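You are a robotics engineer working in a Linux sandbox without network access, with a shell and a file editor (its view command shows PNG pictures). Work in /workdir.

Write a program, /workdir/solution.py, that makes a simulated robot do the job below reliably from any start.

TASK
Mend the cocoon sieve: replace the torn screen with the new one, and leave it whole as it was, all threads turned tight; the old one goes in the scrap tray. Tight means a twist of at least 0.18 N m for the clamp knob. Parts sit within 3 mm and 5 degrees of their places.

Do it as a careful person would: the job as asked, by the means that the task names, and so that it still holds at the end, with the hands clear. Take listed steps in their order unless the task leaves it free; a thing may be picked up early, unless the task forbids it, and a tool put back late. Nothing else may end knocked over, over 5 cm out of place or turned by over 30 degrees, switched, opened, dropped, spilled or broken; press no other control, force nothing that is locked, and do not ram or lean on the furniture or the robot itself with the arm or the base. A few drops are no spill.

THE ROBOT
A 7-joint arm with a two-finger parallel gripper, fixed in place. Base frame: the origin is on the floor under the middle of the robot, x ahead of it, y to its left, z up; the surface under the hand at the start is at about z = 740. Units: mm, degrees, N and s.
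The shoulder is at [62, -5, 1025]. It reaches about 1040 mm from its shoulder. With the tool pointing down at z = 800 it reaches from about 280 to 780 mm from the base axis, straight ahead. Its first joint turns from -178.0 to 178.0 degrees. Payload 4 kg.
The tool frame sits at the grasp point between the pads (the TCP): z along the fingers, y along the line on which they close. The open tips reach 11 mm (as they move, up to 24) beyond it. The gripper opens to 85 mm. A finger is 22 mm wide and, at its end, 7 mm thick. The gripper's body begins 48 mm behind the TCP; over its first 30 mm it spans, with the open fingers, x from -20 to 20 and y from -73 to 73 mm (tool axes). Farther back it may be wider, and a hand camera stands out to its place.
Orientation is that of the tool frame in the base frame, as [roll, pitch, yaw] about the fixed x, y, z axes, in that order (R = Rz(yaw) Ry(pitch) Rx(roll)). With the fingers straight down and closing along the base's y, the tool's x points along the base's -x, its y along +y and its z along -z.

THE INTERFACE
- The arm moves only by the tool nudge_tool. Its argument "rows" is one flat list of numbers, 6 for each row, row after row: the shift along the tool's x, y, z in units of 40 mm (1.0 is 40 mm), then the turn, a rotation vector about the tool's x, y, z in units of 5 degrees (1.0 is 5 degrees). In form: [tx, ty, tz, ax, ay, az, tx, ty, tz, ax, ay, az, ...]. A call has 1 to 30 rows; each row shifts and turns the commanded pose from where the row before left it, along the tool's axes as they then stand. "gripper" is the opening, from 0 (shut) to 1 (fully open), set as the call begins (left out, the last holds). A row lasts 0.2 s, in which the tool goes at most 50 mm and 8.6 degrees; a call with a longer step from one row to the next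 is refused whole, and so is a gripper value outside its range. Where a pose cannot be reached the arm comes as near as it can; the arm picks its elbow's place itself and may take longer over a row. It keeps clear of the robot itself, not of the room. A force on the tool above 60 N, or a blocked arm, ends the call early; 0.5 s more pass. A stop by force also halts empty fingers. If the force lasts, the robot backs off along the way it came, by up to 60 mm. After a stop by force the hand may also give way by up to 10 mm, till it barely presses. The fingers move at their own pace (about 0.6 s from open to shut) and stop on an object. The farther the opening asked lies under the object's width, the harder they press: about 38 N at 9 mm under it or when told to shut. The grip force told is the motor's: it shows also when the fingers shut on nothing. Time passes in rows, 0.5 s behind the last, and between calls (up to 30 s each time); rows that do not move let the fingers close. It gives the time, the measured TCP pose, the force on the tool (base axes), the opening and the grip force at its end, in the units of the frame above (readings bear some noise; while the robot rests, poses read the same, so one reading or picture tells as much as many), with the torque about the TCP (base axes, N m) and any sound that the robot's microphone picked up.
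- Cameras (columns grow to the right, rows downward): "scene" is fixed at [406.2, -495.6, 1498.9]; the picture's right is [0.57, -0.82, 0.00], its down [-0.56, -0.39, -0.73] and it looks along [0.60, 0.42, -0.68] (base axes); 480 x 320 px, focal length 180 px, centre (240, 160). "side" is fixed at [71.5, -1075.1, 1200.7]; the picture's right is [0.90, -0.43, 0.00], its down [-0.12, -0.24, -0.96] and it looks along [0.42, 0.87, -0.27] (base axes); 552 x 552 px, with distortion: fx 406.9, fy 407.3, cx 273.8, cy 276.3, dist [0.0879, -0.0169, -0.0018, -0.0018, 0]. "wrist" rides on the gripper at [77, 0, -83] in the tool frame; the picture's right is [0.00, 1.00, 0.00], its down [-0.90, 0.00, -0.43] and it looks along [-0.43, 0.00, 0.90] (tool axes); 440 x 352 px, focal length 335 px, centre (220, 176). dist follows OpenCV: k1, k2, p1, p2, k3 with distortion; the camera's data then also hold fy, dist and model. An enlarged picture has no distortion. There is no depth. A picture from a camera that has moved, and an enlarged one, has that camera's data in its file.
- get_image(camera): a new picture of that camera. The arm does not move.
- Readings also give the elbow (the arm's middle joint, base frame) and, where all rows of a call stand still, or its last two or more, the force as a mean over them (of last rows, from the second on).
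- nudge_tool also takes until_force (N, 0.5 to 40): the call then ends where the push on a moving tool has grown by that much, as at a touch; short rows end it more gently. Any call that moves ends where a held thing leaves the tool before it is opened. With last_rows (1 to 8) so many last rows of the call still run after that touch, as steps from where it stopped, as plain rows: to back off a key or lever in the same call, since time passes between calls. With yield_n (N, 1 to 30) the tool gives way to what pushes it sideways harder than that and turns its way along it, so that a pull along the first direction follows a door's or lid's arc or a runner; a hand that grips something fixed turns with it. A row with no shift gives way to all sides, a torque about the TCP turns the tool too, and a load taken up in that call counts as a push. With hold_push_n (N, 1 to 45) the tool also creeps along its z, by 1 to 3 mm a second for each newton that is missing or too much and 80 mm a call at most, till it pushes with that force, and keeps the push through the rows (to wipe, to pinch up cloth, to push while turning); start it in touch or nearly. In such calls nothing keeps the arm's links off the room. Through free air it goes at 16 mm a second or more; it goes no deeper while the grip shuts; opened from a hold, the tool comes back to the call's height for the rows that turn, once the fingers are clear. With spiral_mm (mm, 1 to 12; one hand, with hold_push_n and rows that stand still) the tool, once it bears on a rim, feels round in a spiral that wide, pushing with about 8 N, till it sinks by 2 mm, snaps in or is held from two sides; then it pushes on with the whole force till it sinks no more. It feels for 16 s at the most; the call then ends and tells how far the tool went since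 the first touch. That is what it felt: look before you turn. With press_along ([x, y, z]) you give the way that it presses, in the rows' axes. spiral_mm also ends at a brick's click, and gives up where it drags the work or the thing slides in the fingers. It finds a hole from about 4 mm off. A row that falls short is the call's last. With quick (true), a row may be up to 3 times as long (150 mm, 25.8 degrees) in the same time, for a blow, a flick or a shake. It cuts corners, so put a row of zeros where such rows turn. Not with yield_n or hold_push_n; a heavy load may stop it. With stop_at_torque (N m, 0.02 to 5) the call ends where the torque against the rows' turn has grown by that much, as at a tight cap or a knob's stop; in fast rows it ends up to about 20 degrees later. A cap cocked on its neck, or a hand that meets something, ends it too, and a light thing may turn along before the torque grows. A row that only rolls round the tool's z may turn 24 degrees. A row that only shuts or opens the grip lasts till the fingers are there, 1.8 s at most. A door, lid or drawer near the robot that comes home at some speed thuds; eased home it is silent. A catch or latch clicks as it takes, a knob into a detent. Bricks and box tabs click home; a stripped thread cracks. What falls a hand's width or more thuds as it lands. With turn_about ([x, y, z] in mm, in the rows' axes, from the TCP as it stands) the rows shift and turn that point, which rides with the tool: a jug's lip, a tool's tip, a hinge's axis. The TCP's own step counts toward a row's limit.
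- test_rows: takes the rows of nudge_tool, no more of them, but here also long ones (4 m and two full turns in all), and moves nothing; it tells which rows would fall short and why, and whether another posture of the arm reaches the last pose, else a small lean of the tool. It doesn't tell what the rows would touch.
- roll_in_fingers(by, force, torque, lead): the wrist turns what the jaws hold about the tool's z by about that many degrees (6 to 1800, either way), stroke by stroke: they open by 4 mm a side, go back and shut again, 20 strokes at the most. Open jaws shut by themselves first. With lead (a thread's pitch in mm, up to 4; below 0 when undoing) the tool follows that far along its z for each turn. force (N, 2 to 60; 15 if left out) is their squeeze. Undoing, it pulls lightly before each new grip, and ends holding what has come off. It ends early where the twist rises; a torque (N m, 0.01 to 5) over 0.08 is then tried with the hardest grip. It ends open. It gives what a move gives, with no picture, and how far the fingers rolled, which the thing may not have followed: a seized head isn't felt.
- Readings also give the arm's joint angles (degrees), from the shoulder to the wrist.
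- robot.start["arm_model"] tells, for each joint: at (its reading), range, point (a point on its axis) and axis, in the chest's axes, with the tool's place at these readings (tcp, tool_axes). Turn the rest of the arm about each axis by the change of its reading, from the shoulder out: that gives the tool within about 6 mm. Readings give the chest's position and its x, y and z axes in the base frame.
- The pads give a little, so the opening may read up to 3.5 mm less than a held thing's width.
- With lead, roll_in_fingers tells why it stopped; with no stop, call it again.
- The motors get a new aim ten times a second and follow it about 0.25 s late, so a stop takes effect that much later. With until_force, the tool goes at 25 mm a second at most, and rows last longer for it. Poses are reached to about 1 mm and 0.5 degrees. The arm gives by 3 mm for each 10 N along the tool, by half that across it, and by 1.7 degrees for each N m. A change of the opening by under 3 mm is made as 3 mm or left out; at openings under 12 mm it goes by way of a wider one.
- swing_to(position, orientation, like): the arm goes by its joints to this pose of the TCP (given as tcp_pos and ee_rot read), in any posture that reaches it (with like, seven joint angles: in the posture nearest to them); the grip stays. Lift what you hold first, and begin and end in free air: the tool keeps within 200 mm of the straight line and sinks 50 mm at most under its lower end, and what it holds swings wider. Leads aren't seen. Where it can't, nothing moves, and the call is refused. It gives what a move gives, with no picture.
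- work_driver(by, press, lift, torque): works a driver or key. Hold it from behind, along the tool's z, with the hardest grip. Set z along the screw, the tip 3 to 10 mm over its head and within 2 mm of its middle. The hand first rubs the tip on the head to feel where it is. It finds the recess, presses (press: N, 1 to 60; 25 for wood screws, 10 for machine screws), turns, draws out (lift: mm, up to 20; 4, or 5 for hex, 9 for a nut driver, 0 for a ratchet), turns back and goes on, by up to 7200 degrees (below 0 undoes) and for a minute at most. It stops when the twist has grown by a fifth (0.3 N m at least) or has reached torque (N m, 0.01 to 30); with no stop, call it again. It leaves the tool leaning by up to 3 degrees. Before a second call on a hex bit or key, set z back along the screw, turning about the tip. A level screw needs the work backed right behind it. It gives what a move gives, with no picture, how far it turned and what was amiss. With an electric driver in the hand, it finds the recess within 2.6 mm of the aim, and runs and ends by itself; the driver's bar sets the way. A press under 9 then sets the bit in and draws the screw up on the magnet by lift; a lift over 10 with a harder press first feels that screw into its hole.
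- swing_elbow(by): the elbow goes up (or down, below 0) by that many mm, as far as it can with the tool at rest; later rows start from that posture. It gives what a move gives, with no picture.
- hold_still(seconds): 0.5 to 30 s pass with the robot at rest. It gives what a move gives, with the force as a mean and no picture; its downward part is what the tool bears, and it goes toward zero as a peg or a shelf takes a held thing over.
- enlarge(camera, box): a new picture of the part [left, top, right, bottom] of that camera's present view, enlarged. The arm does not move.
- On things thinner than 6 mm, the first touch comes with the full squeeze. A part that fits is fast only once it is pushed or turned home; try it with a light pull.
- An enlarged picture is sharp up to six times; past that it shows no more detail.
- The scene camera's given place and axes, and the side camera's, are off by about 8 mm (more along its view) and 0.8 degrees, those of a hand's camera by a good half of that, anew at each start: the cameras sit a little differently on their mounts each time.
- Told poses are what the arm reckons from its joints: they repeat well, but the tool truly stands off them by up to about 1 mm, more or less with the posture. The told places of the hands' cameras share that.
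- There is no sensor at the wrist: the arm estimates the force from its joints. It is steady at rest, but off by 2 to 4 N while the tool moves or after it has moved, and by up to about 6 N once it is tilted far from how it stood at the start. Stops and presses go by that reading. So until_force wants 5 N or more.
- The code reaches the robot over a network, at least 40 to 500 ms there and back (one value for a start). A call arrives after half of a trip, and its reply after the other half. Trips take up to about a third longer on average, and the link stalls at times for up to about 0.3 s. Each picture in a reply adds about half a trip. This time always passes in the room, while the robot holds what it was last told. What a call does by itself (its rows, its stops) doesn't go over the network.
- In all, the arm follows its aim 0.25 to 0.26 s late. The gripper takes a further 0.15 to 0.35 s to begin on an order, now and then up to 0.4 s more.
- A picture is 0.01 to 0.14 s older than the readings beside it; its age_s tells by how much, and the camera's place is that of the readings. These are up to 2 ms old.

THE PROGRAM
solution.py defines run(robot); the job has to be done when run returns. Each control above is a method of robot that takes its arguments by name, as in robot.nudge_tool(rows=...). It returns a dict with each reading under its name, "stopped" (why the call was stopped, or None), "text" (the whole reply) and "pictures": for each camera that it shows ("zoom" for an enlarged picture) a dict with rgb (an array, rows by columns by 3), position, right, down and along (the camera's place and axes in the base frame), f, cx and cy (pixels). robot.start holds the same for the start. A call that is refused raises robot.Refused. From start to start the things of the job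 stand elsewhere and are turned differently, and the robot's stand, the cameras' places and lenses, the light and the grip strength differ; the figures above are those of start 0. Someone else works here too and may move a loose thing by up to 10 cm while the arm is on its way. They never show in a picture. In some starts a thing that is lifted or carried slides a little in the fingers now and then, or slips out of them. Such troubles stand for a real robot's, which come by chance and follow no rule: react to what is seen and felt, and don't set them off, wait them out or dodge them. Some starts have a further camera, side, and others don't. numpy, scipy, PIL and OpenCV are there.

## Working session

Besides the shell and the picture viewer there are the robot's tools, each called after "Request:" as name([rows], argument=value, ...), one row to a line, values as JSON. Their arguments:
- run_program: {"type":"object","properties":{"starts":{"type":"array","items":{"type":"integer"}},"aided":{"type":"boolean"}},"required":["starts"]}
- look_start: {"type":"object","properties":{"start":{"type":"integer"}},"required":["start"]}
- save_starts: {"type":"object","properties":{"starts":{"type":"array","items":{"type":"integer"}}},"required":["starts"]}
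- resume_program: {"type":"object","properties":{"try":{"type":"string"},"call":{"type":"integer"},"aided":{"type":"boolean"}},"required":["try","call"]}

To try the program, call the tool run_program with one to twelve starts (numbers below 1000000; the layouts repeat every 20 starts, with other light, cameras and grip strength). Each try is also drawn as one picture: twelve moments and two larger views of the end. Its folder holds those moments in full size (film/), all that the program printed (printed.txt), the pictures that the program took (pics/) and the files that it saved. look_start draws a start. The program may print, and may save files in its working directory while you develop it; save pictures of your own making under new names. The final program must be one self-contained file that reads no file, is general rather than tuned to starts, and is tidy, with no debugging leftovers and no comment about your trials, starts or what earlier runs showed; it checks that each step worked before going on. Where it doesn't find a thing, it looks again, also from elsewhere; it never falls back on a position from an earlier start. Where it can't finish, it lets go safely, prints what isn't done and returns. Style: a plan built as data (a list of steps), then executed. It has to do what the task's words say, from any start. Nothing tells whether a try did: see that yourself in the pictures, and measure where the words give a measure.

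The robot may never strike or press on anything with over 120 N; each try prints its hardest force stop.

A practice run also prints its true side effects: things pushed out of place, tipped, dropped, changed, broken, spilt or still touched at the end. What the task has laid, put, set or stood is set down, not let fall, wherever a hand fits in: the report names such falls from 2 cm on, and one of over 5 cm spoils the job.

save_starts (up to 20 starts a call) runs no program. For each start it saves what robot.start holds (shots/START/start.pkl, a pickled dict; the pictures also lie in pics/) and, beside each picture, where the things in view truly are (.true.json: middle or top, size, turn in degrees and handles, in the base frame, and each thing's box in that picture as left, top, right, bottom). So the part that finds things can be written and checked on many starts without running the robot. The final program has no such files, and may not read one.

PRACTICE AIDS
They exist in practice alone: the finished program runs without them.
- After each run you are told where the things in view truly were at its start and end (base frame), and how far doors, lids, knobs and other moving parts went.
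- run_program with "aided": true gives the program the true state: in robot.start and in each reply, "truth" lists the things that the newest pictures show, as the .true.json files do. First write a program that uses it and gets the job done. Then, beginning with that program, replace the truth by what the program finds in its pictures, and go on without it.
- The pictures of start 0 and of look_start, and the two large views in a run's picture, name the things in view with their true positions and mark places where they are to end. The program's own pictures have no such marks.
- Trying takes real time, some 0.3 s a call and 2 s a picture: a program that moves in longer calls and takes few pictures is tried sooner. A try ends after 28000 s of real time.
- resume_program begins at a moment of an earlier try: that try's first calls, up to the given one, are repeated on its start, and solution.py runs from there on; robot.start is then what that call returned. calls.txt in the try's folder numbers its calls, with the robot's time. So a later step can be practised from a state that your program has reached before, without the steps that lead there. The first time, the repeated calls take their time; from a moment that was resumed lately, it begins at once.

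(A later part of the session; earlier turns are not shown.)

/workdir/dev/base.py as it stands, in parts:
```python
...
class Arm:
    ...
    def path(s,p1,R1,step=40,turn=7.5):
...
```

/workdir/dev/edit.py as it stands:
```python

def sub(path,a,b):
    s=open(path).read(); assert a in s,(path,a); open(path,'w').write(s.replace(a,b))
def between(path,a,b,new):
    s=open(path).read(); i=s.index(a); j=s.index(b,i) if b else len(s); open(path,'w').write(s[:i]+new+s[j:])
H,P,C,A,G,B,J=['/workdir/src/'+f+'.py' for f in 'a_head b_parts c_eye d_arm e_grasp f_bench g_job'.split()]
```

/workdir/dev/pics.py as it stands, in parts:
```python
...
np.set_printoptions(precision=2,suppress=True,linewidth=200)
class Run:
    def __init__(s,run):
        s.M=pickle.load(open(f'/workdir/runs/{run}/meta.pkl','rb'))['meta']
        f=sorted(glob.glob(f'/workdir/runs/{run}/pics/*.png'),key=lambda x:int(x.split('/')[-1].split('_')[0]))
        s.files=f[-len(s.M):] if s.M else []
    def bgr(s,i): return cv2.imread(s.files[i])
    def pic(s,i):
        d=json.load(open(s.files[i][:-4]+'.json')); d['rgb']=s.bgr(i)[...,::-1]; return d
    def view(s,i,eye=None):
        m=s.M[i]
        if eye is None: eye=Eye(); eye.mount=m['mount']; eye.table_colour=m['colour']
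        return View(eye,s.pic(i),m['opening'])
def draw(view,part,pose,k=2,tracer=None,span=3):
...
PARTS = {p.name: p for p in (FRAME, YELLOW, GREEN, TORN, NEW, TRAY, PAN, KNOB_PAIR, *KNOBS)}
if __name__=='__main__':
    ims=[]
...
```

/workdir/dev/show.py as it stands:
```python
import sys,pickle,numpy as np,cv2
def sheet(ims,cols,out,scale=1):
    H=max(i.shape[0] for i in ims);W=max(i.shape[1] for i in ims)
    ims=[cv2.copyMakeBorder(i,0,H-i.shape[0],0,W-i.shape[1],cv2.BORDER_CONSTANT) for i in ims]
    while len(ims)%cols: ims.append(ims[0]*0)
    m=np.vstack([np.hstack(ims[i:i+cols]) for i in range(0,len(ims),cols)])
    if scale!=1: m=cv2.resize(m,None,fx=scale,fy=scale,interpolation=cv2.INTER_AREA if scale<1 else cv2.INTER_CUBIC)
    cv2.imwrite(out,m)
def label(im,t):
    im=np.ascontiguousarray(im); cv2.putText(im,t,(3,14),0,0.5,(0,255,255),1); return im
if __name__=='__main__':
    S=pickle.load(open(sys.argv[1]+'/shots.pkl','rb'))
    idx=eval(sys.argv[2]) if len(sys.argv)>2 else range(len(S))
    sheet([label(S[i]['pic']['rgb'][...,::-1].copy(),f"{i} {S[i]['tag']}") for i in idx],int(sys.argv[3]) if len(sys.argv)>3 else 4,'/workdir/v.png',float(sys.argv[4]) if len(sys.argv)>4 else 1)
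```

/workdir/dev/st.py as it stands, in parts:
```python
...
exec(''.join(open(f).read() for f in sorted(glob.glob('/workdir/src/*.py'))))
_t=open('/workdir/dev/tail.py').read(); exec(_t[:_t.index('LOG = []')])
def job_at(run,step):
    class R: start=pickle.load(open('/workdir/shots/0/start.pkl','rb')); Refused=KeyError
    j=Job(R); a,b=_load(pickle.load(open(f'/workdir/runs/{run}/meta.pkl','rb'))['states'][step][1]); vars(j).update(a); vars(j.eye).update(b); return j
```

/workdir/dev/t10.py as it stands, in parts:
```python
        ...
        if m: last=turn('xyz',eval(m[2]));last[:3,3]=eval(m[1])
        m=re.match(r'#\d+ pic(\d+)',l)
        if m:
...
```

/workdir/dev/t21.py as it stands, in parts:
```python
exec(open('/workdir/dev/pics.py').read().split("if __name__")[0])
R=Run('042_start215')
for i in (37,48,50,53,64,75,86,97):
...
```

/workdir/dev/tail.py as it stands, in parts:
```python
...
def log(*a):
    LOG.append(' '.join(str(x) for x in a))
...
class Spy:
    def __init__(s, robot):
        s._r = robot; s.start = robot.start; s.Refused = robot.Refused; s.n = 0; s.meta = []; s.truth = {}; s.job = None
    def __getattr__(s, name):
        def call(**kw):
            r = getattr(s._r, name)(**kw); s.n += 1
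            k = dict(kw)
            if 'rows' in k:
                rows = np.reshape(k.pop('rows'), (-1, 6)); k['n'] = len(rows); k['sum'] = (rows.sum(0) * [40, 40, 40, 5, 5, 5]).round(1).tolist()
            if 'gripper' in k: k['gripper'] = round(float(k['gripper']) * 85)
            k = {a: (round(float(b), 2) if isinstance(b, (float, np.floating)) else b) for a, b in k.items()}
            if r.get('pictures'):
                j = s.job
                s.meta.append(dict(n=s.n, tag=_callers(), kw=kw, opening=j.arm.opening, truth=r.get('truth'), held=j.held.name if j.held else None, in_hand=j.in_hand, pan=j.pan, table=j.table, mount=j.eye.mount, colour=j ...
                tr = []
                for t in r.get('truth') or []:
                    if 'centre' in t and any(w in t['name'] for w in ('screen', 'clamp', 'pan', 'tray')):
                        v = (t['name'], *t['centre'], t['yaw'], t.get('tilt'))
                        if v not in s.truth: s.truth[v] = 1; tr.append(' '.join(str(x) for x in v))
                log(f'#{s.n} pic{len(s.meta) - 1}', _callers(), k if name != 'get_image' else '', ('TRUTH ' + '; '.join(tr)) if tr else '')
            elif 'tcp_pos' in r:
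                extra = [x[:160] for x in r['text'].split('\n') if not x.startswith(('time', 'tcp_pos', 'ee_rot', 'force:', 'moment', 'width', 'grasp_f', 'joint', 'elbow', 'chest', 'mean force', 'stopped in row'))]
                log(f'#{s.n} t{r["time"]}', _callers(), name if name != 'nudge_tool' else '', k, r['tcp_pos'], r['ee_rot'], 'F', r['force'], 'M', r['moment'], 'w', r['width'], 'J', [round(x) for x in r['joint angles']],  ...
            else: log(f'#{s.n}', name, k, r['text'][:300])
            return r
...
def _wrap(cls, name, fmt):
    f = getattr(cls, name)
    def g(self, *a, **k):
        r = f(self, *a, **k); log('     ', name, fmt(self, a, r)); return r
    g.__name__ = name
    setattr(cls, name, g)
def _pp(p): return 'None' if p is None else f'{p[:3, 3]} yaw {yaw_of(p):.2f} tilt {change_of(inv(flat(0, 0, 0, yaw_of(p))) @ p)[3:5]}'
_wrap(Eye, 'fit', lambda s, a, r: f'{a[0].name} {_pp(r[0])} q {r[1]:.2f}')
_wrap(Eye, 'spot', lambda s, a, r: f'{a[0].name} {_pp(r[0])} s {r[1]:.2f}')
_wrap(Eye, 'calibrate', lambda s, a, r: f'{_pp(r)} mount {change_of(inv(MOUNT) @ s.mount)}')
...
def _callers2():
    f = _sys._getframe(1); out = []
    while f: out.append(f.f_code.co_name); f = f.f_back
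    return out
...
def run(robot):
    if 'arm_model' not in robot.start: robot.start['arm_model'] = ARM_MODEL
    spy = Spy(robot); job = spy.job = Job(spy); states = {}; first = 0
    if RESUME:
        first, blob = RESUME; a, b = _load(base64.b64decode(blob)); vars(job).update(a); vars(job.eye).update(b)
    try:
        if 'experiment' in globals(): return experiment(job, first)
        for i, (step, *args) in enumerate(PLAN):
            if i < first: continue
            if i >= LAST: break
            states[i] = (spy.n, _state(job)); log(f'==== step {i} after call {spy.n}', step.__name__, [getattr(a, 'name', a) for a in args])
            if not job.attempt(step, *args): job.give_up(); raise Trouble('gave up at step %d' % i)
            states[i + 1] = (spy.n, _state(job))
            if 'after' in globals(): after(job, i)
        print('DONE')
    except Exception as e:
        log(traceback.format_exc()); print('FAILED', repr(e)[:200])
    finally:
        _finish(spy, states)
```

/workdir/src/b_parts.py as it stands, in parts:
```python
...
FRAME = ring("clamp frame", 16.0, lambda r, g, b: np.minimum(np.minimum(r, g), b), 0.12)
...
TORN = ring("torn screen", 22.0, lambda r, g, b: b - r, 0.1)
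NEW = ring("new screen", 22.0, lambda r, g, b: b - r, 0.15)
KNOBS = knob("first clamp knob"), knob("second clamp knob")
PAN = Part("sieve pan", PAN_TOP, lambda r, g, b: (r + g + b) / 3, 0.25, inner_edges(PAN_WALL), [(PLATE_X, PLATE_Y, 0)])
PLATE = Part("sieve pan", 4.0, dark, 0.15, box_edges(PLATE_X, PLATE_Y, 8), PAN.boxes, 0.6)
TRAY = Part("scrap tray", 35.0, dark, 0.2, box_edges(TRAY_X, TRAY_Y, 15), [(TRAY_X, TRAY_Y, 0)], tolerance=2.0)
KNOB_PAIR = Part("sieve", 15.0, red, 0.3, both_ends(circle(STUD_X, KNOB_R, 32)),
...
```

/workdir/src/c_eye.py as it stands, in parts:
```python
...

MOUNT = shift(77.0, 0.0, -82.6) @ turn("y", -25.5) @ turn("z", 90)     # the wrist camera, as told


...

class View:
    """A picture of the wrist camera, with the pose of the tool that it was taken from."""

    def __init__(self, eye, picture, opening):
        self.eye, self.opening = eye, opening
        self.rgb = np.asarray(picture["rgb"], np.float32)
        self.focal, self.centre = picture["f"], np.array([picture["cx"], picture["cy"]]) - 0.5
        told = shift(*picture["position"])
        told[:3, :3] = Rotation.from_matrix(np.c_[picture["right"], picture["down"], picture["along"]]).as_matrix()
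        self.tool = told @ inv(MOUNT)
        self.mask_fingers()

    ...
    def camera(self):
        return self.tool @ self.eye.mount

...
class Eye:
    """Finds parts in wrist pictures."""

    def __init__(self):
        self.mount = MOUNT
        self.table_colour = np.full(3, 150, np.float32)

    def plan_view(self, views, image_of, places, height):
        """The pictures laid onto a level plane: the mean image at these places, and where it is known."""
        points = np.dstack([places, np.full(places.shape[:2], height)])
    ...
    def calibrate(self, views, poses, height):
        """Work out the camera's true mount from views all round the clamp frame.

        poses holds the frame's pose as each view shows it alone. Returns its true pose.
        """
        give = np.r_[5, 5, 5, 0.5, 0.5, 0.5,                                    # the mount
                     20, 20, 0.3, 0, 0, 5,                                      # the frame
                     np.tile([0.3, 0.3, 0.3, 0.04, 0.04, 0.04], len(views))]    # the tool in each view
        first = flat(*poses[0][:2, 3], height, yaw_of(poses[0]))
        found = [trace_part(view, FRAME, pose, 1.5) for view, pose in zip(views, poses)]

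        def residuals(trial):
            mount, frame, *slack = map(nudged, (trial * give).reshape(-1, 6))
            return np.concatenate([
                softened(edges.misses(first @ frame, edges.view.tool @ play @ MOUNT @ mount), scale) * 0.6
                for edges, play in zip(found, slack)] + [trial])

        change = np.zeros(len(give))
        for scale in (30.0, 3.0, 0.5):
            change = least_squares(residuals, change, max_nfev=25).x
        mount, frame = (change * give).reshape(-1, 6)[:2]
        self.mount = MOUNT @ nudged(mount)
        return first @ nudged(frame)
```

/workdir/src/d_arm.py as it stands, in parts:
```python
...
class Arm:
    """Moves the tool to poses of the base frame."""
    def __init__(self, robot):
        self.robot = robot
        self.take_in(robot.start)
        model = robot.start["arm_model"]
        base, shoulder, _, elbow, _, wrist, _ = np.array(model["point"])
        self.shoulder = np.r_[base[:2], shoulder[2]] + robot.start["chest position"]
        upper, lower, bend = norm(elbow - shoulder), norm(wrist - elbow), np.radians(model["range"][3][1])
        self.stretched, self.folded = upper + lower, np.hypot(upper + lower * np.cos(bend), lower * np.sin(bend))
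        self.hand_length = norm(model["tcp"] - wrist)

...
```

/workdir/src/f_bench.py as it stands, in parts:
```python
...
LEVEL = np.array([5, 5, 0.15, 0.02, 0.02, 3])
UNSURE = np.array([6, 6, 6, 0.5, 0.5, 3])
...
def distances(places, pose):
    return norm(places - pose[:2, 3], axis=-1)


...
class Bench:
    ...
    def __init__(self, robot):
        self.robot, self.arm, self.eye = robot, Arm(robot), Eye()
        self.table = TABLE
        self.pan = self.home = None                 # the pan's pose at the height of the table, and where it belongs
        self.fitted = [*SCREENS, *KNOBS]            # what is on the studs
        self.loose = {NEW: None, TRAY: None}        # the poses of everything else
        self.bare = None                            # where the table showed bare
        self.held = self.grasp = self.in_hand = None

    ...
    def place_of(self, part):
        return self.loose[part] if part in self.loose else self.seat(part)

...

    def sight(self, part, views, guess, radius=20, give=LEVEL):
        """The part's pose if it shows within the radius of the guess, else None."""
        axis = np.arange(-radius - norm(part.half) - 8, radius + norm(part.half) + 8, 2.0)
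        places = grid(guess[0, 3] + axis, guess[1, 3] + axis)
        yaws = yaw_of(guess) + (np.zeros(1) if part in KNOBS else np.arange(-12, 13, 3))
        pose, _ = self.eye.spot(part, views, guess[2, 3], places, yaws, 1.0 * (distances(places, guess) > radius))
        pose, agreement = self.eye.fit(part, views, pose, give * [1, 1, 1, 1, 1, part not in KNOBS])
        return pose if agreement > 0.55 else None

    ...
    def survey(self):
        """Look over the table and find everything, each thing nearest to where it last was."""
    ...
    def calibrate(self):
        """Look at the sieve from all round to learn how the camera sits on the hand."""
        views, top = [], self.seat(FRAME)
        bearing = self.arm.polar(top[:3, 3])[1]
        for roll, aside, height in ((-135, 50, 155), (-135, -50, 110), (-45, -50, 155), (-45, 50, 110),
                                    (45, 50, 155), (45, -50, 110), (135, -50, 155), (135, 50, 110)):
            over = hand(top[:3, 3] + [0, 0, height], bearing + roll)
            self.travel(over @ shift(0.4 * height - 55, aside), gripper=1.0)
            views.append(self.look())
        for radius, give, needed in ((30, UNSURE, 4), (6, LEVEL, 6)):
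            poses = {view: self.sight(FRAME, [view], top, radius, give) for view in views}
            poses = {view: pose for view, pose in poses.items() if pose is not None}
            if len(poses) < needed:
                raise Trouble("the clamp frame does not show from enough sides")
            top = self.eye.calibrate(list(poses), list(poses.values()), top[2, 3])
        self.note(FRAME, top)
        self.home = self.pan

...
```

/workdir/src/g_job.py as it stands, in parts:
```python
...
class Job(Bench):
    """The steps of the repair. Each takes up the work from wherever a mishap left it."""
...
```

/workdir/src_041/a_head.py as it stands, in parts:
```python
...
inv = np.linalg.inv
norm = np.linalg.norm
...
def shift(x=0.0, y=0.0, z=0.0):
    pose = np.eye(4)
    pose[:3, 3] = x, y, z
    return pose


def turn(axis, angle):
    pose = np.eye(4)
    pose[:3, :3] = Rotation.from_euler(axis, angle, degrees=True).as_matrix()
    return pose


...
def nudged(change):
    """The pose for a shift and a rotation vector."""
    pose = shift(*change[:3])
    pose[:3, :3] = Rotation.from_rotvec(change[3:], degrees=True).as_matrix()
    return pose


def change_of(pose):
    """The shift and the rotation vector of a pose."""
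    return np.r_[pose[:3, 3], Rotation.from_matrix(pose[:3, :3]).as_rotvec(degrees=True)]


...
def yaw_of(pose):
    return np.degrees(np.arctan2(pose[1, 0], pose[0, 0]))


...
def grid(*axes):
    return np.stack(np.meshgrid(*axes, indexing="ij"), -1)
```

```bash
cd /workdir && cat > dev/t22.py <<'EOF'
exec(open('/workdir/dev/pics.py').read().split("if __name__")[0])
import re
def deltas(run,show=False):
    R=Run(run); L=open(f'/workdir/runs/{run}/log.txt').read().split('\n'); out=[]; last=None
    for l in L:
        m=re.match(r'#\d+ t[\d.]+ .*?\} \[([^\]]*)\] \[([^\]]*)\] F',l)
        if m: last=shift(*map(float,m[1].split(',')))@turn('xyz',[float(x) for x in m[2].split(',')])
        m=re.match(r'#\d+ pic(\d+) ',l)
        if m and last is not None:
            i=int(m[1]); d=json.load(open(R.files[i][:-4]+'.json'))
            told=shift(*d['position']); told[:3,:3]=Rotation.from_matrix(np.c_[d['right'],d['down'],d['along']]).as_matrix()
            tool=told@inv(MOUNT); c=change_of(inv(last)@tool); out.append(c)
            if show: print(i,R.M[i]['tag'][:30],tool[:3,3],c)
    return np.array(out)
for r in sorted(glob.glob('runs/04[12]_*')):
    d=deltas(r[5:]); print(r,len(d),'mean',d.mean(0),'std',d.std(0))
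deltas('042_start215',True)
EOF
python3 dev/t22.py | head -90
```

```text
runs/041_start200 67 mean [-0.28 -0.11  0.06 -0.03  0.05  0.08] std [0.31 0.29 0.28 0.1  0.09 0.06]
runs/041_start201 73 mean [-0.02 -0.32  0.07  0.04  0.01  0.03] std [0.33 0.37 0.32 0.07 0.06 0.04]
runs/041_start202 69 mean [-0.1  -0.22  0.13  0.03 -0.02 -0.05] std [0.49 0.46 0.45 0.09 0.08 0.09]
runs/041_start203 75 mean [-0.3  -0.32  0.08 -0.01  0.05  0.16] std [0.26 0.29 0.28 0.06 0.07 0.06]
runs/041_start204 78 mean [-0.17 -0.14  0.03 -0.02  0.08  0.  ] std [0.28 0.39 0.35 0.08 0.11 0.07]
runs/041_start205 80 mean [ 0.01 -0.22 -0.11  0.01  0.02  0.08] std [0.36 0.42 0.31 0.08 0.07 0.08]
runs/041_start206 78 mean [ 0.07 -0.    0.08 -0.03  0.04 -0.08] std [0.35 0.4  0.24 0.08 0.07 0.04]
runs/041_start207 90 mean [ 0.1   0.09  0.04 -0.01  0.04  0.  ] std [0.36 0.39 0.29 0.08 0.07 0.05]
runs/041_start209 69 mean [ 0.07 -0.35  0.14 -0.03  0.07  0.03] std [0.43 0.45 0.32 0.09 0.1  0.12]
runs/041_start210 79 mean [-0.4  -0.35  0.04  0.02  0.02  0.15] std [0.44 0.36 0.35 0.1  0.08 0.09]
runs/041_start211 110 mean [-0.39  0.11 -0.04  0.01  0.04 -0.01] std [0.35 0.38 0.38 0.08 0.06 0.06]
runs/041_start214 78 mean [ 0.14  0.02  0.13  0.05  0.07 -0.  ] std [0.45 0.5  0.39 0.1  0.1  0.07]
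runs/042_start208 78 mean [-0.38 -0.01 -0.05  0.04  0.01  0.01] std [0.37 0.44 0.44 0.08 0.08 0.06]
runs/042_start212 76 mean [-0.25  0.01 -0.15  0.02  0.01 -0.03] std [0.36 0.44 0.25 0.1  0.07 0.11]
runs/042_start213 94 mean [-0.3   0.06  0.03 -0.01  0.04 -0.07] std [0.33 0.33 0.34 0.09 0.09 0.07]
runs/042_start215 110 mean [-1.28  0.37  2.51 -0.   -0.01 -0.03] std [0.32 0.3  0.23 0.06 0.04 0.04]
runs/042_start216 107 mean [-0.36  0.25 -0.06  0.01  0.06 -0.04] std [0.28 0.33 0.25 0.06 0.04 0.04]
runs/042_start217 80 mean [-0.31 -0.11 -0.11 -0.   -0.04 -0.06] std [0.38 0.41 0.33 0.1  0.09 0.05]
runs/042_start218 69 mean [-0.17  0.29  0.12  0.02  0.05 -0.09] std [0.49 0.49 0.3  0.08 0.07 0.11]
runs/042_start219 78 mean [ 0.06 -0.1  -0.02  0.01  0.03 -0.02] std [0.31 0.34 0.21 0.06 0.05 0.04]
0 look<sweep<survey [ 408.    251.8  1215.14] [-1.64  0.5   2.49 -0.    0.   -0.04]
1 look<sweep<survey [ 489.35   16.73 1220.01] [-1.21  0.24  2.34  0.01  0.02 -0.03]
2 look<sweep<survey [ 422.85 -228.81 1219.88] [-0.83  0.56  2.48 -0.09  0.   -0.08]
3 look<sweep<survey [ 235.19 -391.31 1220.82] [-1.12  0.06  2.46 -0.01 -0.02 -0.09]
4 look<sweep<survey [ 357.93 -474.05 1210.19] [-1.33 -0.03  2.82 -0.03  0.07 -0.05]
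5 look<sweep<survey [ 533.06 -298.21 1212.01] [-1.12  0.55  2.57 -0.02 -0.03 -0.05]
6 look<sweep<survey [ 615.81  -57.91 1210.31] [-1.36  0.32  2.33  0.02 -0.06  0.  ]
7 look<sweep<survey [ 585.95  191.31 1209.72] [-1.64  0.5   2.27  0.09  0.01 -0.05]
8 look<calibrate [ 611.13 -157.58 1017.82] [-1.11 -0.28  2.59  0.01  0.09 -0.  ]
9 look<calibrate [ 670.56 -241.37  975.28] [-0.76 -0.68  2.51 -0.01  0.12  0.04]
10 look<calibrate [ 685.32 -184.58 1020.3 ] [-0.61  0.7   2.69 -0.11 -0.05 -0.01]
11 look<calibrate [ 588.82 -212.31  975.48] [-0.82  0.36  2.82 -0.12  0.04 -0.01]
12 look<calibrate [ 666.06 -245.84 1020.31] [-1.61  0.72  2.39  0.05 -0.03  0.  ]
13 look<calibrate [ 607.66 -160.1   976.9 ] [-1.56  0.35  2.6   0.05 -0.05  0.01]
14 look<calibrate [ 592.96 -217.66 1019.35] [-2.1  -0.4   2.85  0.05 -0.04  0.02]
15 look<calibrate [ 689.19 -188.08  975.8 ] [-1.5  -0.06  2.7   0.    0.   -0.05]
16 look<locate<look_over<take [ 578.37 -139.23  947.15] [-0.67  0.72  2.74 -0.06  0.01 -0.1 ]
17 look<locate<look_over<slide_si [ 540.64 -127.29  943.49] [-0.9   0.69  2.21 -0.06 -0.02 -0.05]
18 look<locate<look_over<take [ 718.67 -357.8   841.3 ] [-1.54  0.58  2.31  0.   -0.03 -0.05]
19 look<locate<look_over<set_down [ 570.4  -344.86  840.87] [-1.18  0.68  2.48  0.02  0.   -0.01]
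20 look<gauge<unscrew [ 701.63 -197.84  947.24] [-1.63 -0.22  2.16 -0.01  0.04 -0.02]
21 look<gauge<unscrew [ 699.91 -194.48  946.83] [-0.48  0.2   2.47 -0.07  0.06 -0.02]
22 look<locate<look_over<set_down [737.74 -86.25 834.42] [-1.95 -0.13  2.68  0.04  0.03 -0.04]
23 look<gauge<unscrew [ 514.67 -175.61  946.41] [-2.08 -0.36  2.59  0.03 -0.01  0.  ]
24 look<gauge<unscrew [ 515.82 -174.31  946.51] [-0.33  0.23  2.49 -0.06  0.04 -0.05]
25 look<locate<look_over<set_down [ 438.72 -215.41  835.  ] [-0.87 -0.33  2.6  -0.07  0.08 -0.06]
26 look<locate<look_over<take [ 539.51 -129.35  946.51] [-1.34  0.47  2.49  0.02  0.02  0.02]
27 look<locate<look_over<set_down [362.23 -19.   833.53] [-1.37  0.72  2.37 -0.07 -0.05 -0.08]
28 look<locate<look_over<take [ 541.04 -127.9   931.28] [-1.14  0.39  2.42 -0.04  0.04 -0.02]
29 look<locate<look_over<set_down [ 310.12 -338.68  839.99] [-1.44  0.32  2.82 -0.   -0.04 -0.09]
30 look<locate<look_over<take [ 541.75 -128.17  909.21] [-1.23  0.38  2.69  0.03 -0.03 -0.06]
31 look<locate<look_over<set_down [380.98 181.97 839.88] [-1.47  0.8   2.32  0.01  0.01 -0.02]
32 look<locate<overlook<scrap [ 657.52   87.57 1058.87] [-1.3   0.45  2.62 -0.01 -0.05 -0.05]
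33 look<locate<look_over<take [ 540.5  -128.56  887.52] [-1.06  0.46  2.89 -0.02 -0.06 -0.06]
34 look<locate<look_over<set_down [644.88  29.32 843.31] [-1.78 -0.07  2.29  0.03 -0.01 -0.  ]
35 look<locate<overlook<scrap [ 662.34   95.98 1059.69] [-1.4   0.3   2.44  0.07 -0.02 -0.13]
36 look<locate<look_over<take [ 514.96 -502.9   845.76] [-2.05  0.42  2.55  0.01 -0.02 -0.05]
37 look<check_hold<put_on [ 621.74 -262.51  943.04] [-1.41  0.64  2.65  0.03 -0.03  0.11]
38 look<locate<look_over<set_down [ 346.32 -506.65  840.44] [-1.25  0.38  2.36 -0.01 -0.05 -0.02]
39 look<sweep<survey [ 407.07  252.16 1216.7 ] [-1.42  0.4   2.28  0.09 -0.04 -0.07]
40 look<sweep<survey [ 490.01   15.72 1218.61] [-1.17  0.27  2.46 -0.02 -0.01 -0.04]
41 look<sweep<survey [ 423.8  -226.73 1219.53] [-1.04  0.19  2.58  0.01 -0.02 -0.05]
42 look<sweep<survey [ 236.39 -393.89 1220.1 ] [-1.39  0.01  3.03 -0.   -0.03 -0.04]
43 look<sweep<survey [ 356.66 -475.59 1209.98] [-1.03  0.14  2.88 -0.04  0.   -0.03]
44 look<sweep<survey [ 534.36 -298.01 1210.11] [-1.29  0.35  2.7  -0.06 -0.07 -0.02]
45 look<sweep<survey [ 617.25  -58.22 1210.49] [-1.54  0.56  2.13  0.03 -0.01 -0.07]
46 look<sweep<survey [ 585.67  191.78 1209.03] [-1.46  0.19  2.47  0.11 -0.03 -0.02]
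47 look<locate<look_over<take [ 350.99 -503.68  840.54] [-1.22  0.92  2.45 -0.03 -0.06 -0.02]
48 look<check_hold<put_on [ 622.03 -261.84  940.81] [-1.12  0.54  2.5   0.06  0.02 -0.05]
49 look<locate<put_on [ 622.26 -261.05  940.97] [-0.96 -0.26  2.33  0.11  0.05 -0.12]
50 look<check_hold<slip_on<put_on [ 626.13 -146.9   918.57] [-1.31  0.53  2.14 -0.07 -0.02 -0.02]
51 look<locate<look_over<put_on [ 539.97 -128.84  883.97] [-1.39  0.37  2.64 -0.01 -0.05  0.01]
52 look<locate<look_over<take [384.97 182.92 843.2 ] [-0.67  0.17  2.71  0.05  0.03 -0.03]
53 look<check_hold<put_on [ 623.39 -262.83  942.94] [-1.26  0.45  2.67 -0.09 -0.05 -0.03]
54 look<locate<look_over<set_down [ 550.71 -302.91  840.63] [-1.13  0.62  2.28 -0.07 -0.02  0.02]
55 look<sweep<survey [ 408.39  251.87 1216.69] [-1.25  0.66  2.35 -0.01 -0.06  0.02]
56 look<sweep<survey [ 490.07   14.77 1219.07] [-1.16  0.73  2.29 -0.1  -0.02 -0.05]
57 look<sweep<survey [ 424.85 -226.73 1219.12] [-0.81  0.29  2.65 -0.07 -0.03 -0.05]
58 look<sweep<survey [ 233.89 -391.45 1220.35] [-1.17  0.01  2.84 -0.07 -0.03 -0.1 ]
59 look<sweep<survey [ 358.22 -475.06 1209.35] [-1.4   0.27  2.82 -0.02  0.04 -0.02]
60 look<sweep<survey [ 533.89 -296.05 1210.36] [-1.28  0.53  2.66 -0.03 -0.02 -0.04]
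61 look<sweep<survey [ 616.75  -59.6  1210.95] [-0.85  0.77  2.22  0.02 -0.05 -0.03]
62 look<sweep<survey [ 586.33  192.51 1209.62] [-1.52  0.26  2.45  0.07  0.01 -0.02]
63 look<locate<look_over<take [ 552.22 -301.7   842.75] [-1.25  0.53  2.64  0.02  0.01 -0.  ]
64 look<check_hold<put_on [ 622.66 -261.96  942.06] [-1.3   0.28  2.45  0.04 -0.04  0.01]
65 look<locate<look_over<set_down [ 346.07 -507.14  838.98] [-1.4   0.49  2.31 -0.02  0.01 -0.03]
66 look<sweep<survey [ 408.21  252.19 1217.43] [-1.68  0.24  1.97  0.02 -0.06  0.03]
67 look<sweep<survey [ 489.84   14.93 1218.54] [-1.27  0.57  2.5   0.02 -0.05 -0.09]
68 look<sweep<survey [ 423.83 -227.51 1218.99] [-1.03  0.64  3.14 -0.   -0.04 -0.05]
69 look<sweep<survey [ 235.2  -392.07 1220.39] [-1.09  0.35  2.91 -0.08  0.    0.01]
```

Request:
save_starts(starts=[215,216,201,209,220,221,222,223,224,225,226,227,228,229,230,231,232,233,234,235])

```text
shots/215: start.pkl, pics/000_scene.true.json, pics/000_wrist.true.json, pics/000_side.true.json
shots/216: start.pkl, pics/000_scene.true.json, pics/000_wrist.true.json, pics/000_side.true.json
shots/201: start.pkl, pics/000_scene.true.json, pics/000_wrist.true.json, pics/000_side.true.json
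shots/209: start.pkl, pics/000_scene.true.json, pics/000_wrist.true.json, pics/000_side.true.json
shots/220: start.pkl, pics/000_scene.true.json, pics/000_wrist.true.json, pics/000_side.true.json
shots/221: start.pkl, pics/000_scene.true.json, pics/000_wrist.true.json, pics/000_side.true.json
shots/222: start.pkl, pics/000_scene.true.json, pics/000_wrist.true.json, pics/000_side.true.json
shots/223: start.pkl, pics/000_scene.true.json, pics/000_wrist.true.json, pics/000_side.true.json
shots/224: start.pkl, pics/000_scene.true.json, pics/000_wrist.true.json, pics/000_side.true.json
shots/225: start.pkl, pics/000_scene.true.json, pics/000_wrist.true.json, pics/000_side.true.json
shots/226: start.pkl, pics/000_scene.true.json, pics/000_wrist.true.json, pics/000_side.true.json
shots/227: start.pkl, pics/000_scene.true.json, pics/000_wrist.true.json, pics/000_side.true.json
shots/228: start.pkl, pics/000_scene.true.json, pics/000_wrist.true.json, pics/000_side.true.json
shots/229: start.pkl, pics/000_scene.true.json, pics/000_wrist.true.json, pics/000_side.true.json
shots/230: start.pkl, pics/000_scene.true.json, pics/000_wrist.true.json, pics/000_side.true.json
shots/231: start.pkl, pics/000_scene.true.json, pics/000_wrist.true.json, pics/000_side.true.json
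shots/232: start.pkl, pics/000_scene.true.json, pics/000_wrist.true.json, pics/000_side.true.json
shots/233: start.pkl, pics/000_scene.true.json, pics/000_wrist.true.json, pics/000_side.true.json
shots/234: start.pkl, pics/000_scene.true.json, pics/000_wrist.true.json, pics/000_side.true.json
shots/235: start.pkl, pics/000_scene.true.json, pics/000_wrist.true.json, pics/000_side.true.json
```

```bash
cd /workdir && cat > dev/t23.py <<'EOF'
exec(open('/workdir/dev/pics.py').read().split("if __name__")[0])
for f in sorted(glob.glob('shots/*/start.pkl'),key=lambda f:int(f.split('/')[1])):
    s=pickle.load(open(f,'rb')); d=s['pictures']['wrist']
    told=shift(*d['position']); told[:3,:3]=Rotation.from_matrix(np.c_[d['right'],d['down'],d['along']]).as_matrix()
    tool=shift(*s['tcp_pos'])@turn('xyz',s['ee_rot'])
    print(f.split('/')[1],change_of(inv(MOUNT)@inv(tool)@told),round(d['f'],1),d['cx'],d['cy'],np.shape(d['rgb']),[k for k in d if k not in ('rgb','position','right','down','along','f','cx','cy')],s['tcp_pos'],s['chest position'])
EOF
python3 dev/t23.py
```

```text
0 [ 0.   -0.36 -0.17  0.07  0.02 -0.02] 334.9 220.0 176.0 (352, 440, 3) ['age_s'] [377.9, 261.7, 1082.4] [0.0, -0.1, 1024.7]
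1 [-0.27  0.49  0.12 -0.08 -0.04  0.06] 334.9 220.0 176.0 (352, 440, 3) ['age_s'] [459.9, 3.6, 1079.7] [-0.0, 0.1, 1024.9]
2 [ 0.53 -0.18 -0.09 -0.02  0.   -0.  ] 334.9 220.0 176.0 (352, 440, 3) ['age_s'] [158.1, -341.6, 1135.3] [0.0, -0.1, 1024.8]
3 [ 0.1  -0.13  0.05 -0.02  0.02 -0.  ] 334.9 220.0 176.0 (352, 440, 3) ['age_s'] [499.9, -169.1, 1045.7] [0.0, -0.1, 1024.8]
4 [-0.3  -0.54 -0.03 -0.04  0.02 -0.02] 334.9 220.0 176.0 (352, 440, 3) ['age_s'] [451.2, 89.7, 1059.9] [0.1, -0.0, 1024.7]
5 [ 0.33 -0.22  0.23 -0.02 -0.02 -0.11] 334.9 220.0 176.0 (352, 440, 3) ['age_s'] [448.3, 102.4, 1077.3] [-0.1, -0.0, 1025.0]
6 [ 0.8   0.28  0.21  0.11  0.06 -0.  ] 334.9 220.0 176.0 (352, 440, 3) ['age_s'] [436.8, 144.2, 1053.5] [-0.0, -0.1, 1024.9]
7 [-0.02  0.18  0.09 -0.02 -0.03  0.05] 334.9 220.0 176.0 (352, 440, 3) ['age_s'] [469.2, 274.2, 1065.9] [-0.1, -0.0, 1024.8]
8 [-0.3   0.36 -0.05 -0.   -0.17  0.12] 334.9 220.0 176.0 (352, 440, 3) ['age_s'] [277.8, -253.7, 1138.8] [0.1, -0.0, 1024.8]
9 [ 0.46  0.26  0.05 -0.01  0.03  0.06] 334.9 220.0 176.0 (352, 440, 3) ['age_s'] [237.6, 290.9, 1113.5] [0.2, 0.0, 1024.8]
10 [ 0.14 -0.36  0.05  0.05 -0.02 -0.04] 334.9 220.0 176.0 (352, 440, 3) ['age_s'] [317.0, -326.6, 1125.9] [0.2, -0.1, 1024.9]
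11 [ 0.47 -0.17 -0.01  0.01  0.09  0.01] 334.9 220.0 176.0 (352, 440, 3) ['age_s'] [177.2, -387.1, 1119.2] [0.0, -0.0, 1024.8]
12 [-0.3   0.41  0.31 -0.08  0.11 -0.06] 334.9 220.0 176.0 (352, 440, 3) ['age_s'] [474.6, 265.0, 1054.2] [0.0, 0.0, 1024.9]
13 [ 0.4   0.    0.22  0.07  0.11 -0.02] 334.9 220.0 176.0 (352, 440, 3) ['age_s'] [481.9, -250.8, 1048.7] [0.1, 0.1, 1024.8]
14 [-0.3   0.28  0.58 -0.03 -0.03 -0.01] 334.9 220.0 176.0 (352, 440, 3) ['age_s'] [188.5, -419.2, 1038.9] [0.1, 0.0, 1024.7]
15 [ 0.5   0.13 -0.27  0.17  0.02 -0.01] 334.9 220.0 176.0 (352, 440, 3) ['age_s'] [451.7, -85.7, 1086.4] [-0.0, -0.0, 1024.8]
16 [-0.1   0.37  0.25 -0.06  0.11 -0.07] 334.9 220.0 176.0 (352, 440, 3) ['age_s'] [437.1, -322.6, 1090.3] [-0.3, -0.1, 1024.9]
17 [ 0.3  -0.32 -0.26 -0.02 -0.08  0.02] 334.9 220.0 176.0 (352, 440, 3) ['age_s'] [363.5, 224.2, 1144.1] [0.1, 0.1, 1024.9]
18 [ 0.43  0.36 -0.05 -0.05 -0.03  0.1 ] 334.9 220.0 176.0 (352, 440, 3) ['age_s'] [448.6, 101.0, 1096.2] [-0.0, 0.0, 1024.6]
19 [ 0.2  -0.5  -0.35  0.01 -0.02 -0.07] 334.9 220.0 176.0 (352, 440, 3) ['age_s'] [304.4, -290.5, 1098.7] [-0.1, 0.1, 1024.8]
201 [ 0.34  0.09  0.04 -0.03  0.04  0.02] 334.9 220.0 176.0 (352, 440, 3) ['age_s'] [457.7, 48.5, 1130.6] [-0.0, -0.1, 1024.7]
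209 [ 0.42  0.1   0.12 -0.09 -0.05  0.03] 334.9 220.0 176.0 (352, 440, 3) ['age_s'] [362.7, 101.2, 1146.3] [0.0, -0.2, 1024.8]
215 [-0.6   0.1   2.82  0.04 -0.04 -0.01] 334.9 220.0 176.0 (352, 440, 3) ['age_s'] [335.2, -294.9, 1117.9] [-0.0, 0.1, 1025.0]
216 [-0.29 -0.35 -0.1  -0.01  0.01 -0.07] 334.9 220.0 176.0 (352, 440, 3) ['age_s'] [521.8, 154.0, 1088.8] [-0.1, -0.0, 1024.6]
220 [ 0.   -0.35 -0.32 -0.    0.06 -0.04] 334.9 220.0 176.0 (352, 440, 3) ['age_s'] [449.8, 69.0, 1042.6] [-0.2, -0.1, 1024.8]
221 [-0.1   0.27  0.13 -0.08  0.   -0.08] 334.9 220.0 176.0 (352, 440, 3) ['age_s'] [428.1, -169.2, 1077.9] [0.2, -0.0, 1024.8]
222 [-0.4  -0.05  7.15  0.08 -0.06  0.01] 334.9 220.0 176.0 (352, 440, 3) ['age_s'] [442.8, -315.2, 1078.7] [-0.0, 0.0, 1024.7]
223 [ 0.34  0.    0.22 -0.01 -0.    0.11] 334.9 220.0 176.0 (352, 440, 3) ['age_s'] [424.5, 22.6, 1097.2] [-0.0, 0.1, 1024.8]
224 [-0.2   0.6   0.47  0.04 -0.05  0.11] 334.9 220.0 176.0 (352, 440, 3) ['age_s'] [377.0, 292.6, 1043.1] [-0.1, 0.2, 1024.7]
225 [-0.08 -0.39 -0.15  0.06  0.02 -0.01] 334.9 220.0 176.0 (352, 440, 3) ['age_s'] [455.2, -1.9, 1096.3] [0.1, 0.1, 1024.9]
226 [-0.04 -0.22 -0.14  0.03  0.03 -0.07] 334.9 220.0 176.0 (352, 440, 3) ['age_s'] [319.0, -325.1, 1088.8] [-0.0, -0.0, 1024.7]
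227 [ 0.3  -0.45  0.01  0.01  0.02 -0.04] 334.9 220.0 176.0 (352, 440, 3) ['age_s'] [454.3, -71.7, 1061.0] [0.1, -0.1, 1024.9]
228 [ 0.4   0.15  0.25  0.04 -0.   -0.06] 334.9 220.0 176.0 (352, 440, 3) ['age_s'] [453.6, 76.8, 1042.6] [-0.0, -0.1, 1024.7]
229 [-0.53  0.26  0.05 -0.   -0.06 -0.  ] 334.9 220.0 176.0 (352, 440, 3) ['age_s'] [467.5, 208.6, 1132.3] [0.1, 0.1, 1024.7]
230 [ 0.    0.23 -0.37  0.07 -0.1   0.05] 334.9 220.0 176.0 (352, 440, 3) ['age_s'] [322.3, -274.6, 1066.5] [-0.0, 0.2, 1024.9]
231 [-0.4  -0.12 -0.24  0.02 -0.06  0.04] 334.9 220.0 176.0 (352, 440, 3) ['age_s'] [418.7, -190.2, 1076.2] [-0.1, -0.0, 1024.7]
232 [-0.19  0.51  0.43  0.08 -0.1   0.02] 334.9 220.0 176.0 (352, 440, 3) ['age_s'] [441.4, 107.0, 1060.9] [-0.1, -0.0, 1025.0]
233 [ 0.43 -0.27  0.09 -0.01 -0.06  0.03] 334.9 220.0 176.0 (352, 440, 3) ['age_s'] [234.1, 294.7, 1132.2] [-0.3, 0.0, 1024.8]
234 [ 0.27  0.22  0.14 -0.03 -0.03 -0.04] 334.9 220.0 176.0 (352, 440, 3) ['age_s'] [444.4, -312.3, 1094.6] [-0.1, -0.1, 1024.7]
235 [-0.3  -0.45 -0.22  0.04  0.05 -0.07] 334.9 220.0 176.0 (352, 440, 3) ['age_s'] [485.5, -244.2, 1041.1] [0.1, 0.1, 1024.9]
```

```bash
cd /workdir && cp -r src src_042 && python3 - <<'EOF'
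import sys; sys.path.insert(0,'dev')
from edit import *
def rep(path, old, new):
    s=open(path).read(); assert s.count(old)==1,(path,old,s.count(old)); open(path,'w').write(s.replace(old,new))
rep(C,'''     # the wrist camera, as told
''','''     # the wrist camera, as designed
''')
rep(C,'''class View:
''','''def camera_of(picture):
    """The pose that is told for a picture's camera."""
    pose = shift(*picture["position"])
    pose[:3, :3] = Rotation.from_matrix(np.c_[picture["right"], picture["down"], picture["along"]]).as_matrix()
    return pose


class View:
''')
rep(C,'''        told = shift(*picture["position"])
        told[:3, :3] = Rotation.from_matrix(np.c_[picture["right"], picture["down"], picture["along"]]).as_matrix()
        self.tool = told @ inv(MOUNT)
''','''        self.tool = camera_of(picture) @ inv(eye.told_mount)
''')
rep(C,'''    def __init__(self):
        self.mount = MOUNT
''','''    def __init__(self, tool, picture):
        self.mount = MOUNT
        self.told_mount = MOUNT @ shift(0, 0, (inv(tool @ MOUNT) @ camera_of(picture))[2, 3])
''')
rep(C,"        give = np.r_[5, 5, 5, 0.5, 0.5, 0.5,                                    # the mount","        give = np.r_[5, 5, 8, 0.5, 0.5, 0.5,                                    # the mount")
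rep(B,'''        self.robot, self.arm, self.eye = robot, Arm(robot), Eye()
''','''        self.robot, self.arm = robot, Arm(robot)
        self.eye = Eye(self.arm.pose, robot.start["pictures"]["wrist"])
''')
rep(B,'''    def sight(self, part, views, guess, radius=20, give=LEVEL):
        """The part's pose if it shows within the radius of the guess, else None."""
        axis = np.arange(-radius - norm(part.half) - 8, radius + norm(part.half) + 8, 2.0)
        places = grid(guess[0, 3] + axis, guess[1, 3] + axis)
        yaws = yaw_of(guess) + (np.zeros(1) if part in KNOBS else np.arange(-12, 13, 3))
        pose, _ = self.eye.spot(part, views, guess[2, 3], places, yaws, 1.0 * (distances(places, guess) > radius))
        pose, agreement''','''    def spot_near(self, part, views, guess, radius):
        axis = np.arange(-radius - norm(part.half) - 8, radius + norm(part.half) + 8, 2.0)
        places = grid(guess[0, 3] + axis, guess[1, 3] + axis)
        yaws = yaw_of(guess) + (np.zeros(1) if part in KNOBS else np.arange(-12, 13, 3))
        return self.eye.spot(part, views, guess[2, 3], places, yaws, 1.0 * (distances(places, guess) > radius))

    def sight(self, part, views, guess, radius=20, give=LEVEL):
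        """The part's pose if it shows within the radius of the guess, else None."""
        pose, _ = self.spot_near(part, views, guess, radius)
        pose, agreement''')
rep(B,'''        for radius, give, needed in ((30, UNSURE, 4), (6, LEVEL, 6)):
''','''
        def match(mount):
            self.eye.mount = mount
            return sum(self.spot_near(FRAME, [view], top, 30)[1] for view in views)

        self.eye.mount = max(MOUNTS, key=match)
        for radius, give, needed in ((30, UNSURE, 4), (6, LEVEL, 6)):
''')
rep(C,'''# the wrist camera, as designed
''','''# the wrist camera, as designed
MOUNTS = [MOUNT @ shift(0, 0, depth) for depth in (0, -5, 5, -10, 10, -15, 15, -20, 20, 25)]    # it is least sure along its view
''')
rep('dev/pics.py',"eye=Eye(); eye.mount","eye=mkeye(); eye.mount")
rep('dev/pics.py',"class Run:","def mkeye():\n    e=Eye.__new__(Eye); e.mount=e.told_mount=MOUNT; e.table_colour=np.full(3,150,np.float32); return e\nclass Run:")
rep('dev/tail.py',"    spy = Spy(robot);","    if 'wrist' not in (robot.start.get('pictures') or {}): robot.start['pictures'] = {'wrist': dict(position=[0, 0, 0], right=[1, 0, 0], down=[0, 1, 0], along=[0, 0, 1])}\n    spy = Spy(robot);")
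rep('dev/tail.py',"""_wrap(Eye, 'spot', lambda s, a, r: f'{a[0].name} {_pp(r[0])} s {r[1]:.2f}')""","""_sp = Eye.spot
def _spl(self, *a, **k):
    r = _sp(self, *a, **k)
    if 'match' not in _callers2(): log('      spot', f'{a[0].name} {_pp(r[0])} s {r[1]:.2f}')
    return r
Eye.spot = _spl""")
rep('dev/tail.py',"mount=j.eye.mount,","mount=j.eye.mount, told=j.eye.told_mount,")
rep('dev/pics.py',"eye.table_colour=m['colour']\n","eye.table_colour=m['colour']; eye.told_mount=m.get('told',MOUNT)\n")
EOF
cat > dev/t24.py <<'EOF'
exec(open('/workdir/dev/pics.py').read().split("if __name__")[0])
import re
START=pickle.load(open('/workdir/shots/0/start.pkl','rb'))
class Rb: start=START; Refused=KeyError
def trial(run,err,R,true_mount,table,truth):
    """pictures of a run, as if the camera sat err further along its view than designed"""
    j=Job(Rb); j.eye.told_mount=MOUNT
    j.arm.straighten=lambda h:None; j.travel=lambda *a,**k:None
    fix=true_mount@shift(0,0,-err-change_of(inv(MOUNT)@true_mount)[2]*0)   # the camera that we believe in, were it only off along the view
    dz=change_of(inv(MOUNT)@true_mount)[2]
    it=iter(list(range(8))*2)
    def look():
        i=next(it); v=View(j.eye,R.pic(i),R.M[i]['opening']); v.tool=v.tool@MOUNT@shift(0,0,dz-err)@inv(MOUNT); return v
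    j.look=look; sc={}
    sp=j.eye.spot
    def spot(part,*a,**k):
        r=sp(part,*a,**k); sc.setdefault(part.name,r[1]); return r
    j.eye.spot=spot
    try: j.survey()
    except Trouble as t: return f'SURVEY {t} {sc}'
    e={p.name:norm(j.place_of(p)[:2,3]-truth[n][:2]) for p,n in ((PAN,'sieve pan'),(NEW,'new screen'),(TRAY,'scrap tray')) if n in truth}
    out=' '.join(f'{k[:5]} {v:.2f}' for k,v in sc.items())+' | '+' '.join(f'{v:.0f}' for v in e.values())
    j.pan[2,3]=j.table=table
    it=iter(range(8,16)); t=time.time()
    try: j.calibrate()
    except Trouble as t: return out+f' CAL {t}'
    d=change_of(inv(true_mount@shift(0,0,err-dz))@j.eye.mount)
    return out+f' | mount err {d} {"BAD" if norm(d[:3])>1 else ""} t {time.time()-t:.1f}'
if __name__=='__main__':
    runs=sorted(glob.glob('runs/04[12]_*')+glob.glob('runs/039_*'))[int(sys.argv[1])::2]
    for r in runs:
        r=r[5:]; R=Run(r)
        if [m['tag'] for m in R.M[8:16]]!=['look<calibrate']*8: continue
        truth={}
        for m in R.M[:8]:
            for t in m['truth'] or []:
                if 'centre' in t: truth.setdefault(t['name'],np.array(t['centre']))
        tm=MOUNT@nudged(np.array([-1.18,-3.82,12.17,.01,-.01,-.33])) if r=='042_start216' else R.M[17]['mount']
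        for err in eval(sys.argv[2]): print(r,err,trial(r,err,R,tm,R.M[8]['table'],truth),flush=True)
EOF
(OMP_NUM_THREADS=1 timeout 560 python3 dev/t24.py 0 '(-14,22)' > /tmp/a0.txt 2>&1 & OMP_NUM_THREADS=1 timeout 560 python3 dev/t24.py 1 '(-14,22)' > /tmp/a1.txt 2>&1; wait); cat /tmp/a0.txt /tmp/a1.txt
```

```text
039_start88 -14 sieve 0.71 new s 0.71 scrap 0.72 | 4 7 | mount err [ 0.03  0.02  0.02 -0.    0.   -0.  ]  t 8.4
039_start88 22 sieve 0.66 new s 0.71 scrap 0.79 | 2 7 | mount err [-0.08 -0.04 -0.08 -0.   -0.    0.  ]  t 9.0
039_start93 -14 sieve 0.72 new s 0.75 scrap 0.88 | 6 5 | mount err [ 0.02 -0.03  0.08  0.01  0.   -0.01]  t 8.0
039_start93 22 sieve 0.66 new s 0.73 scrap 0.86 | 6 6 | mount err [-0.03  0.05 -0.02 -0.   -0.    0.  ]  t 8.3
039_start96 -14 sieve 0.74 new s 0.82 scrap 0.86 | 7 10 | mount err [-0.01 -0.06  0.01 -0.    0.    0.  ]  t 8.2
039_start96 22 sieve 0.63 new s 0.70 scrap 0.87 | 3 3 | mount err [ 0.01  0.17 -0.09 -0.   -0.    0.  ]  t 8.8
039_start98 -14 sieve 0.68 new s 0.80 scrap 0.91 | 2 9 | mount err [ 0.01  0.01 -0.    0.    0.   -0.  ]  t 8.2
Traceback (most recent call last):
  File "/workdir/dev/t24.py", line 39, in <module>
    for err in eval(sys.argv[2]): print(r,err,trial(r,err,R,tm,R.M[8]['table'],truth),flush=True)
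                                              ~~~~~^^^^^^^^^^^^^^^^^^^^^^^^^^^^^^^^^^
  File "/workdir/dev/t24.py", line 19, in trial
    try: j.survey()
         ~~~~~~~~^^
  File "<string>", line 759, in survey
  File "<string>", line 750, in sweep
  File "/workdir/dev/t24.py", line 13, in look
    i=next(it); v=View(j.eye,R.pic(i),R.M[i]['opening']); v.tool=v.tool@MOUNT@shift(0,0,dz-err)@inv(MOUNT); return v
StopIteration
039_start92 -14 sieve 0.80 new s 0.77 scrap 0.84 | 0 10 | mount err [0.01 0.03 0.05 0.   0.   0.  ]  t 8.7
039_start92 22 sieve 0.74 new s 0.71 scrap 0.78 | 6 3 | mount err [-0.02 -0.05 -0.04 -0.    0.    0.  ]  t 7.9
039_start95 -14 sieve 0.64 new s 0.77 scrap 0.72 | 6 8 | mount err [ 0.02 -0.04  0.01 -0.   -0.    0.  ]  t 7.7
039_start95 22 sieve 0.57 new s 0.74 scrap 0.79 | 3 5 | mount err [-0.05  0.11 -0.08  0.    0.   -0.  ]  t 8.8
Traceback (most recent call last):
  File "/workdir/dev/t24.py", line 39, in <module>
    for err in eval(sys.argv[2]): print(r,err,trial(r,err,R,tm,R.M[8]['table'],truth),flush=True)
                                              ~~~~~^^^^^^^^^^^^^^^^^^^^^^^^^^^^^^^^^^
  File "/workdir/dev/t24.py", line 19, in trial
    try: j.survey()
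         ~~~~~~~~^^
  File "<string>", line 759, in survey
  File "<string>", line 750, in sweep
  File "/workdir/dev/t24.py", line 13, in look
    i=next(it); v=View(j.eye,R.pic(i),R.M[i]['opening']); v.tool=v.tool@MOUNT@shift(0,0,dz-err)@inv(MOUNT); return v
StopIteration
```

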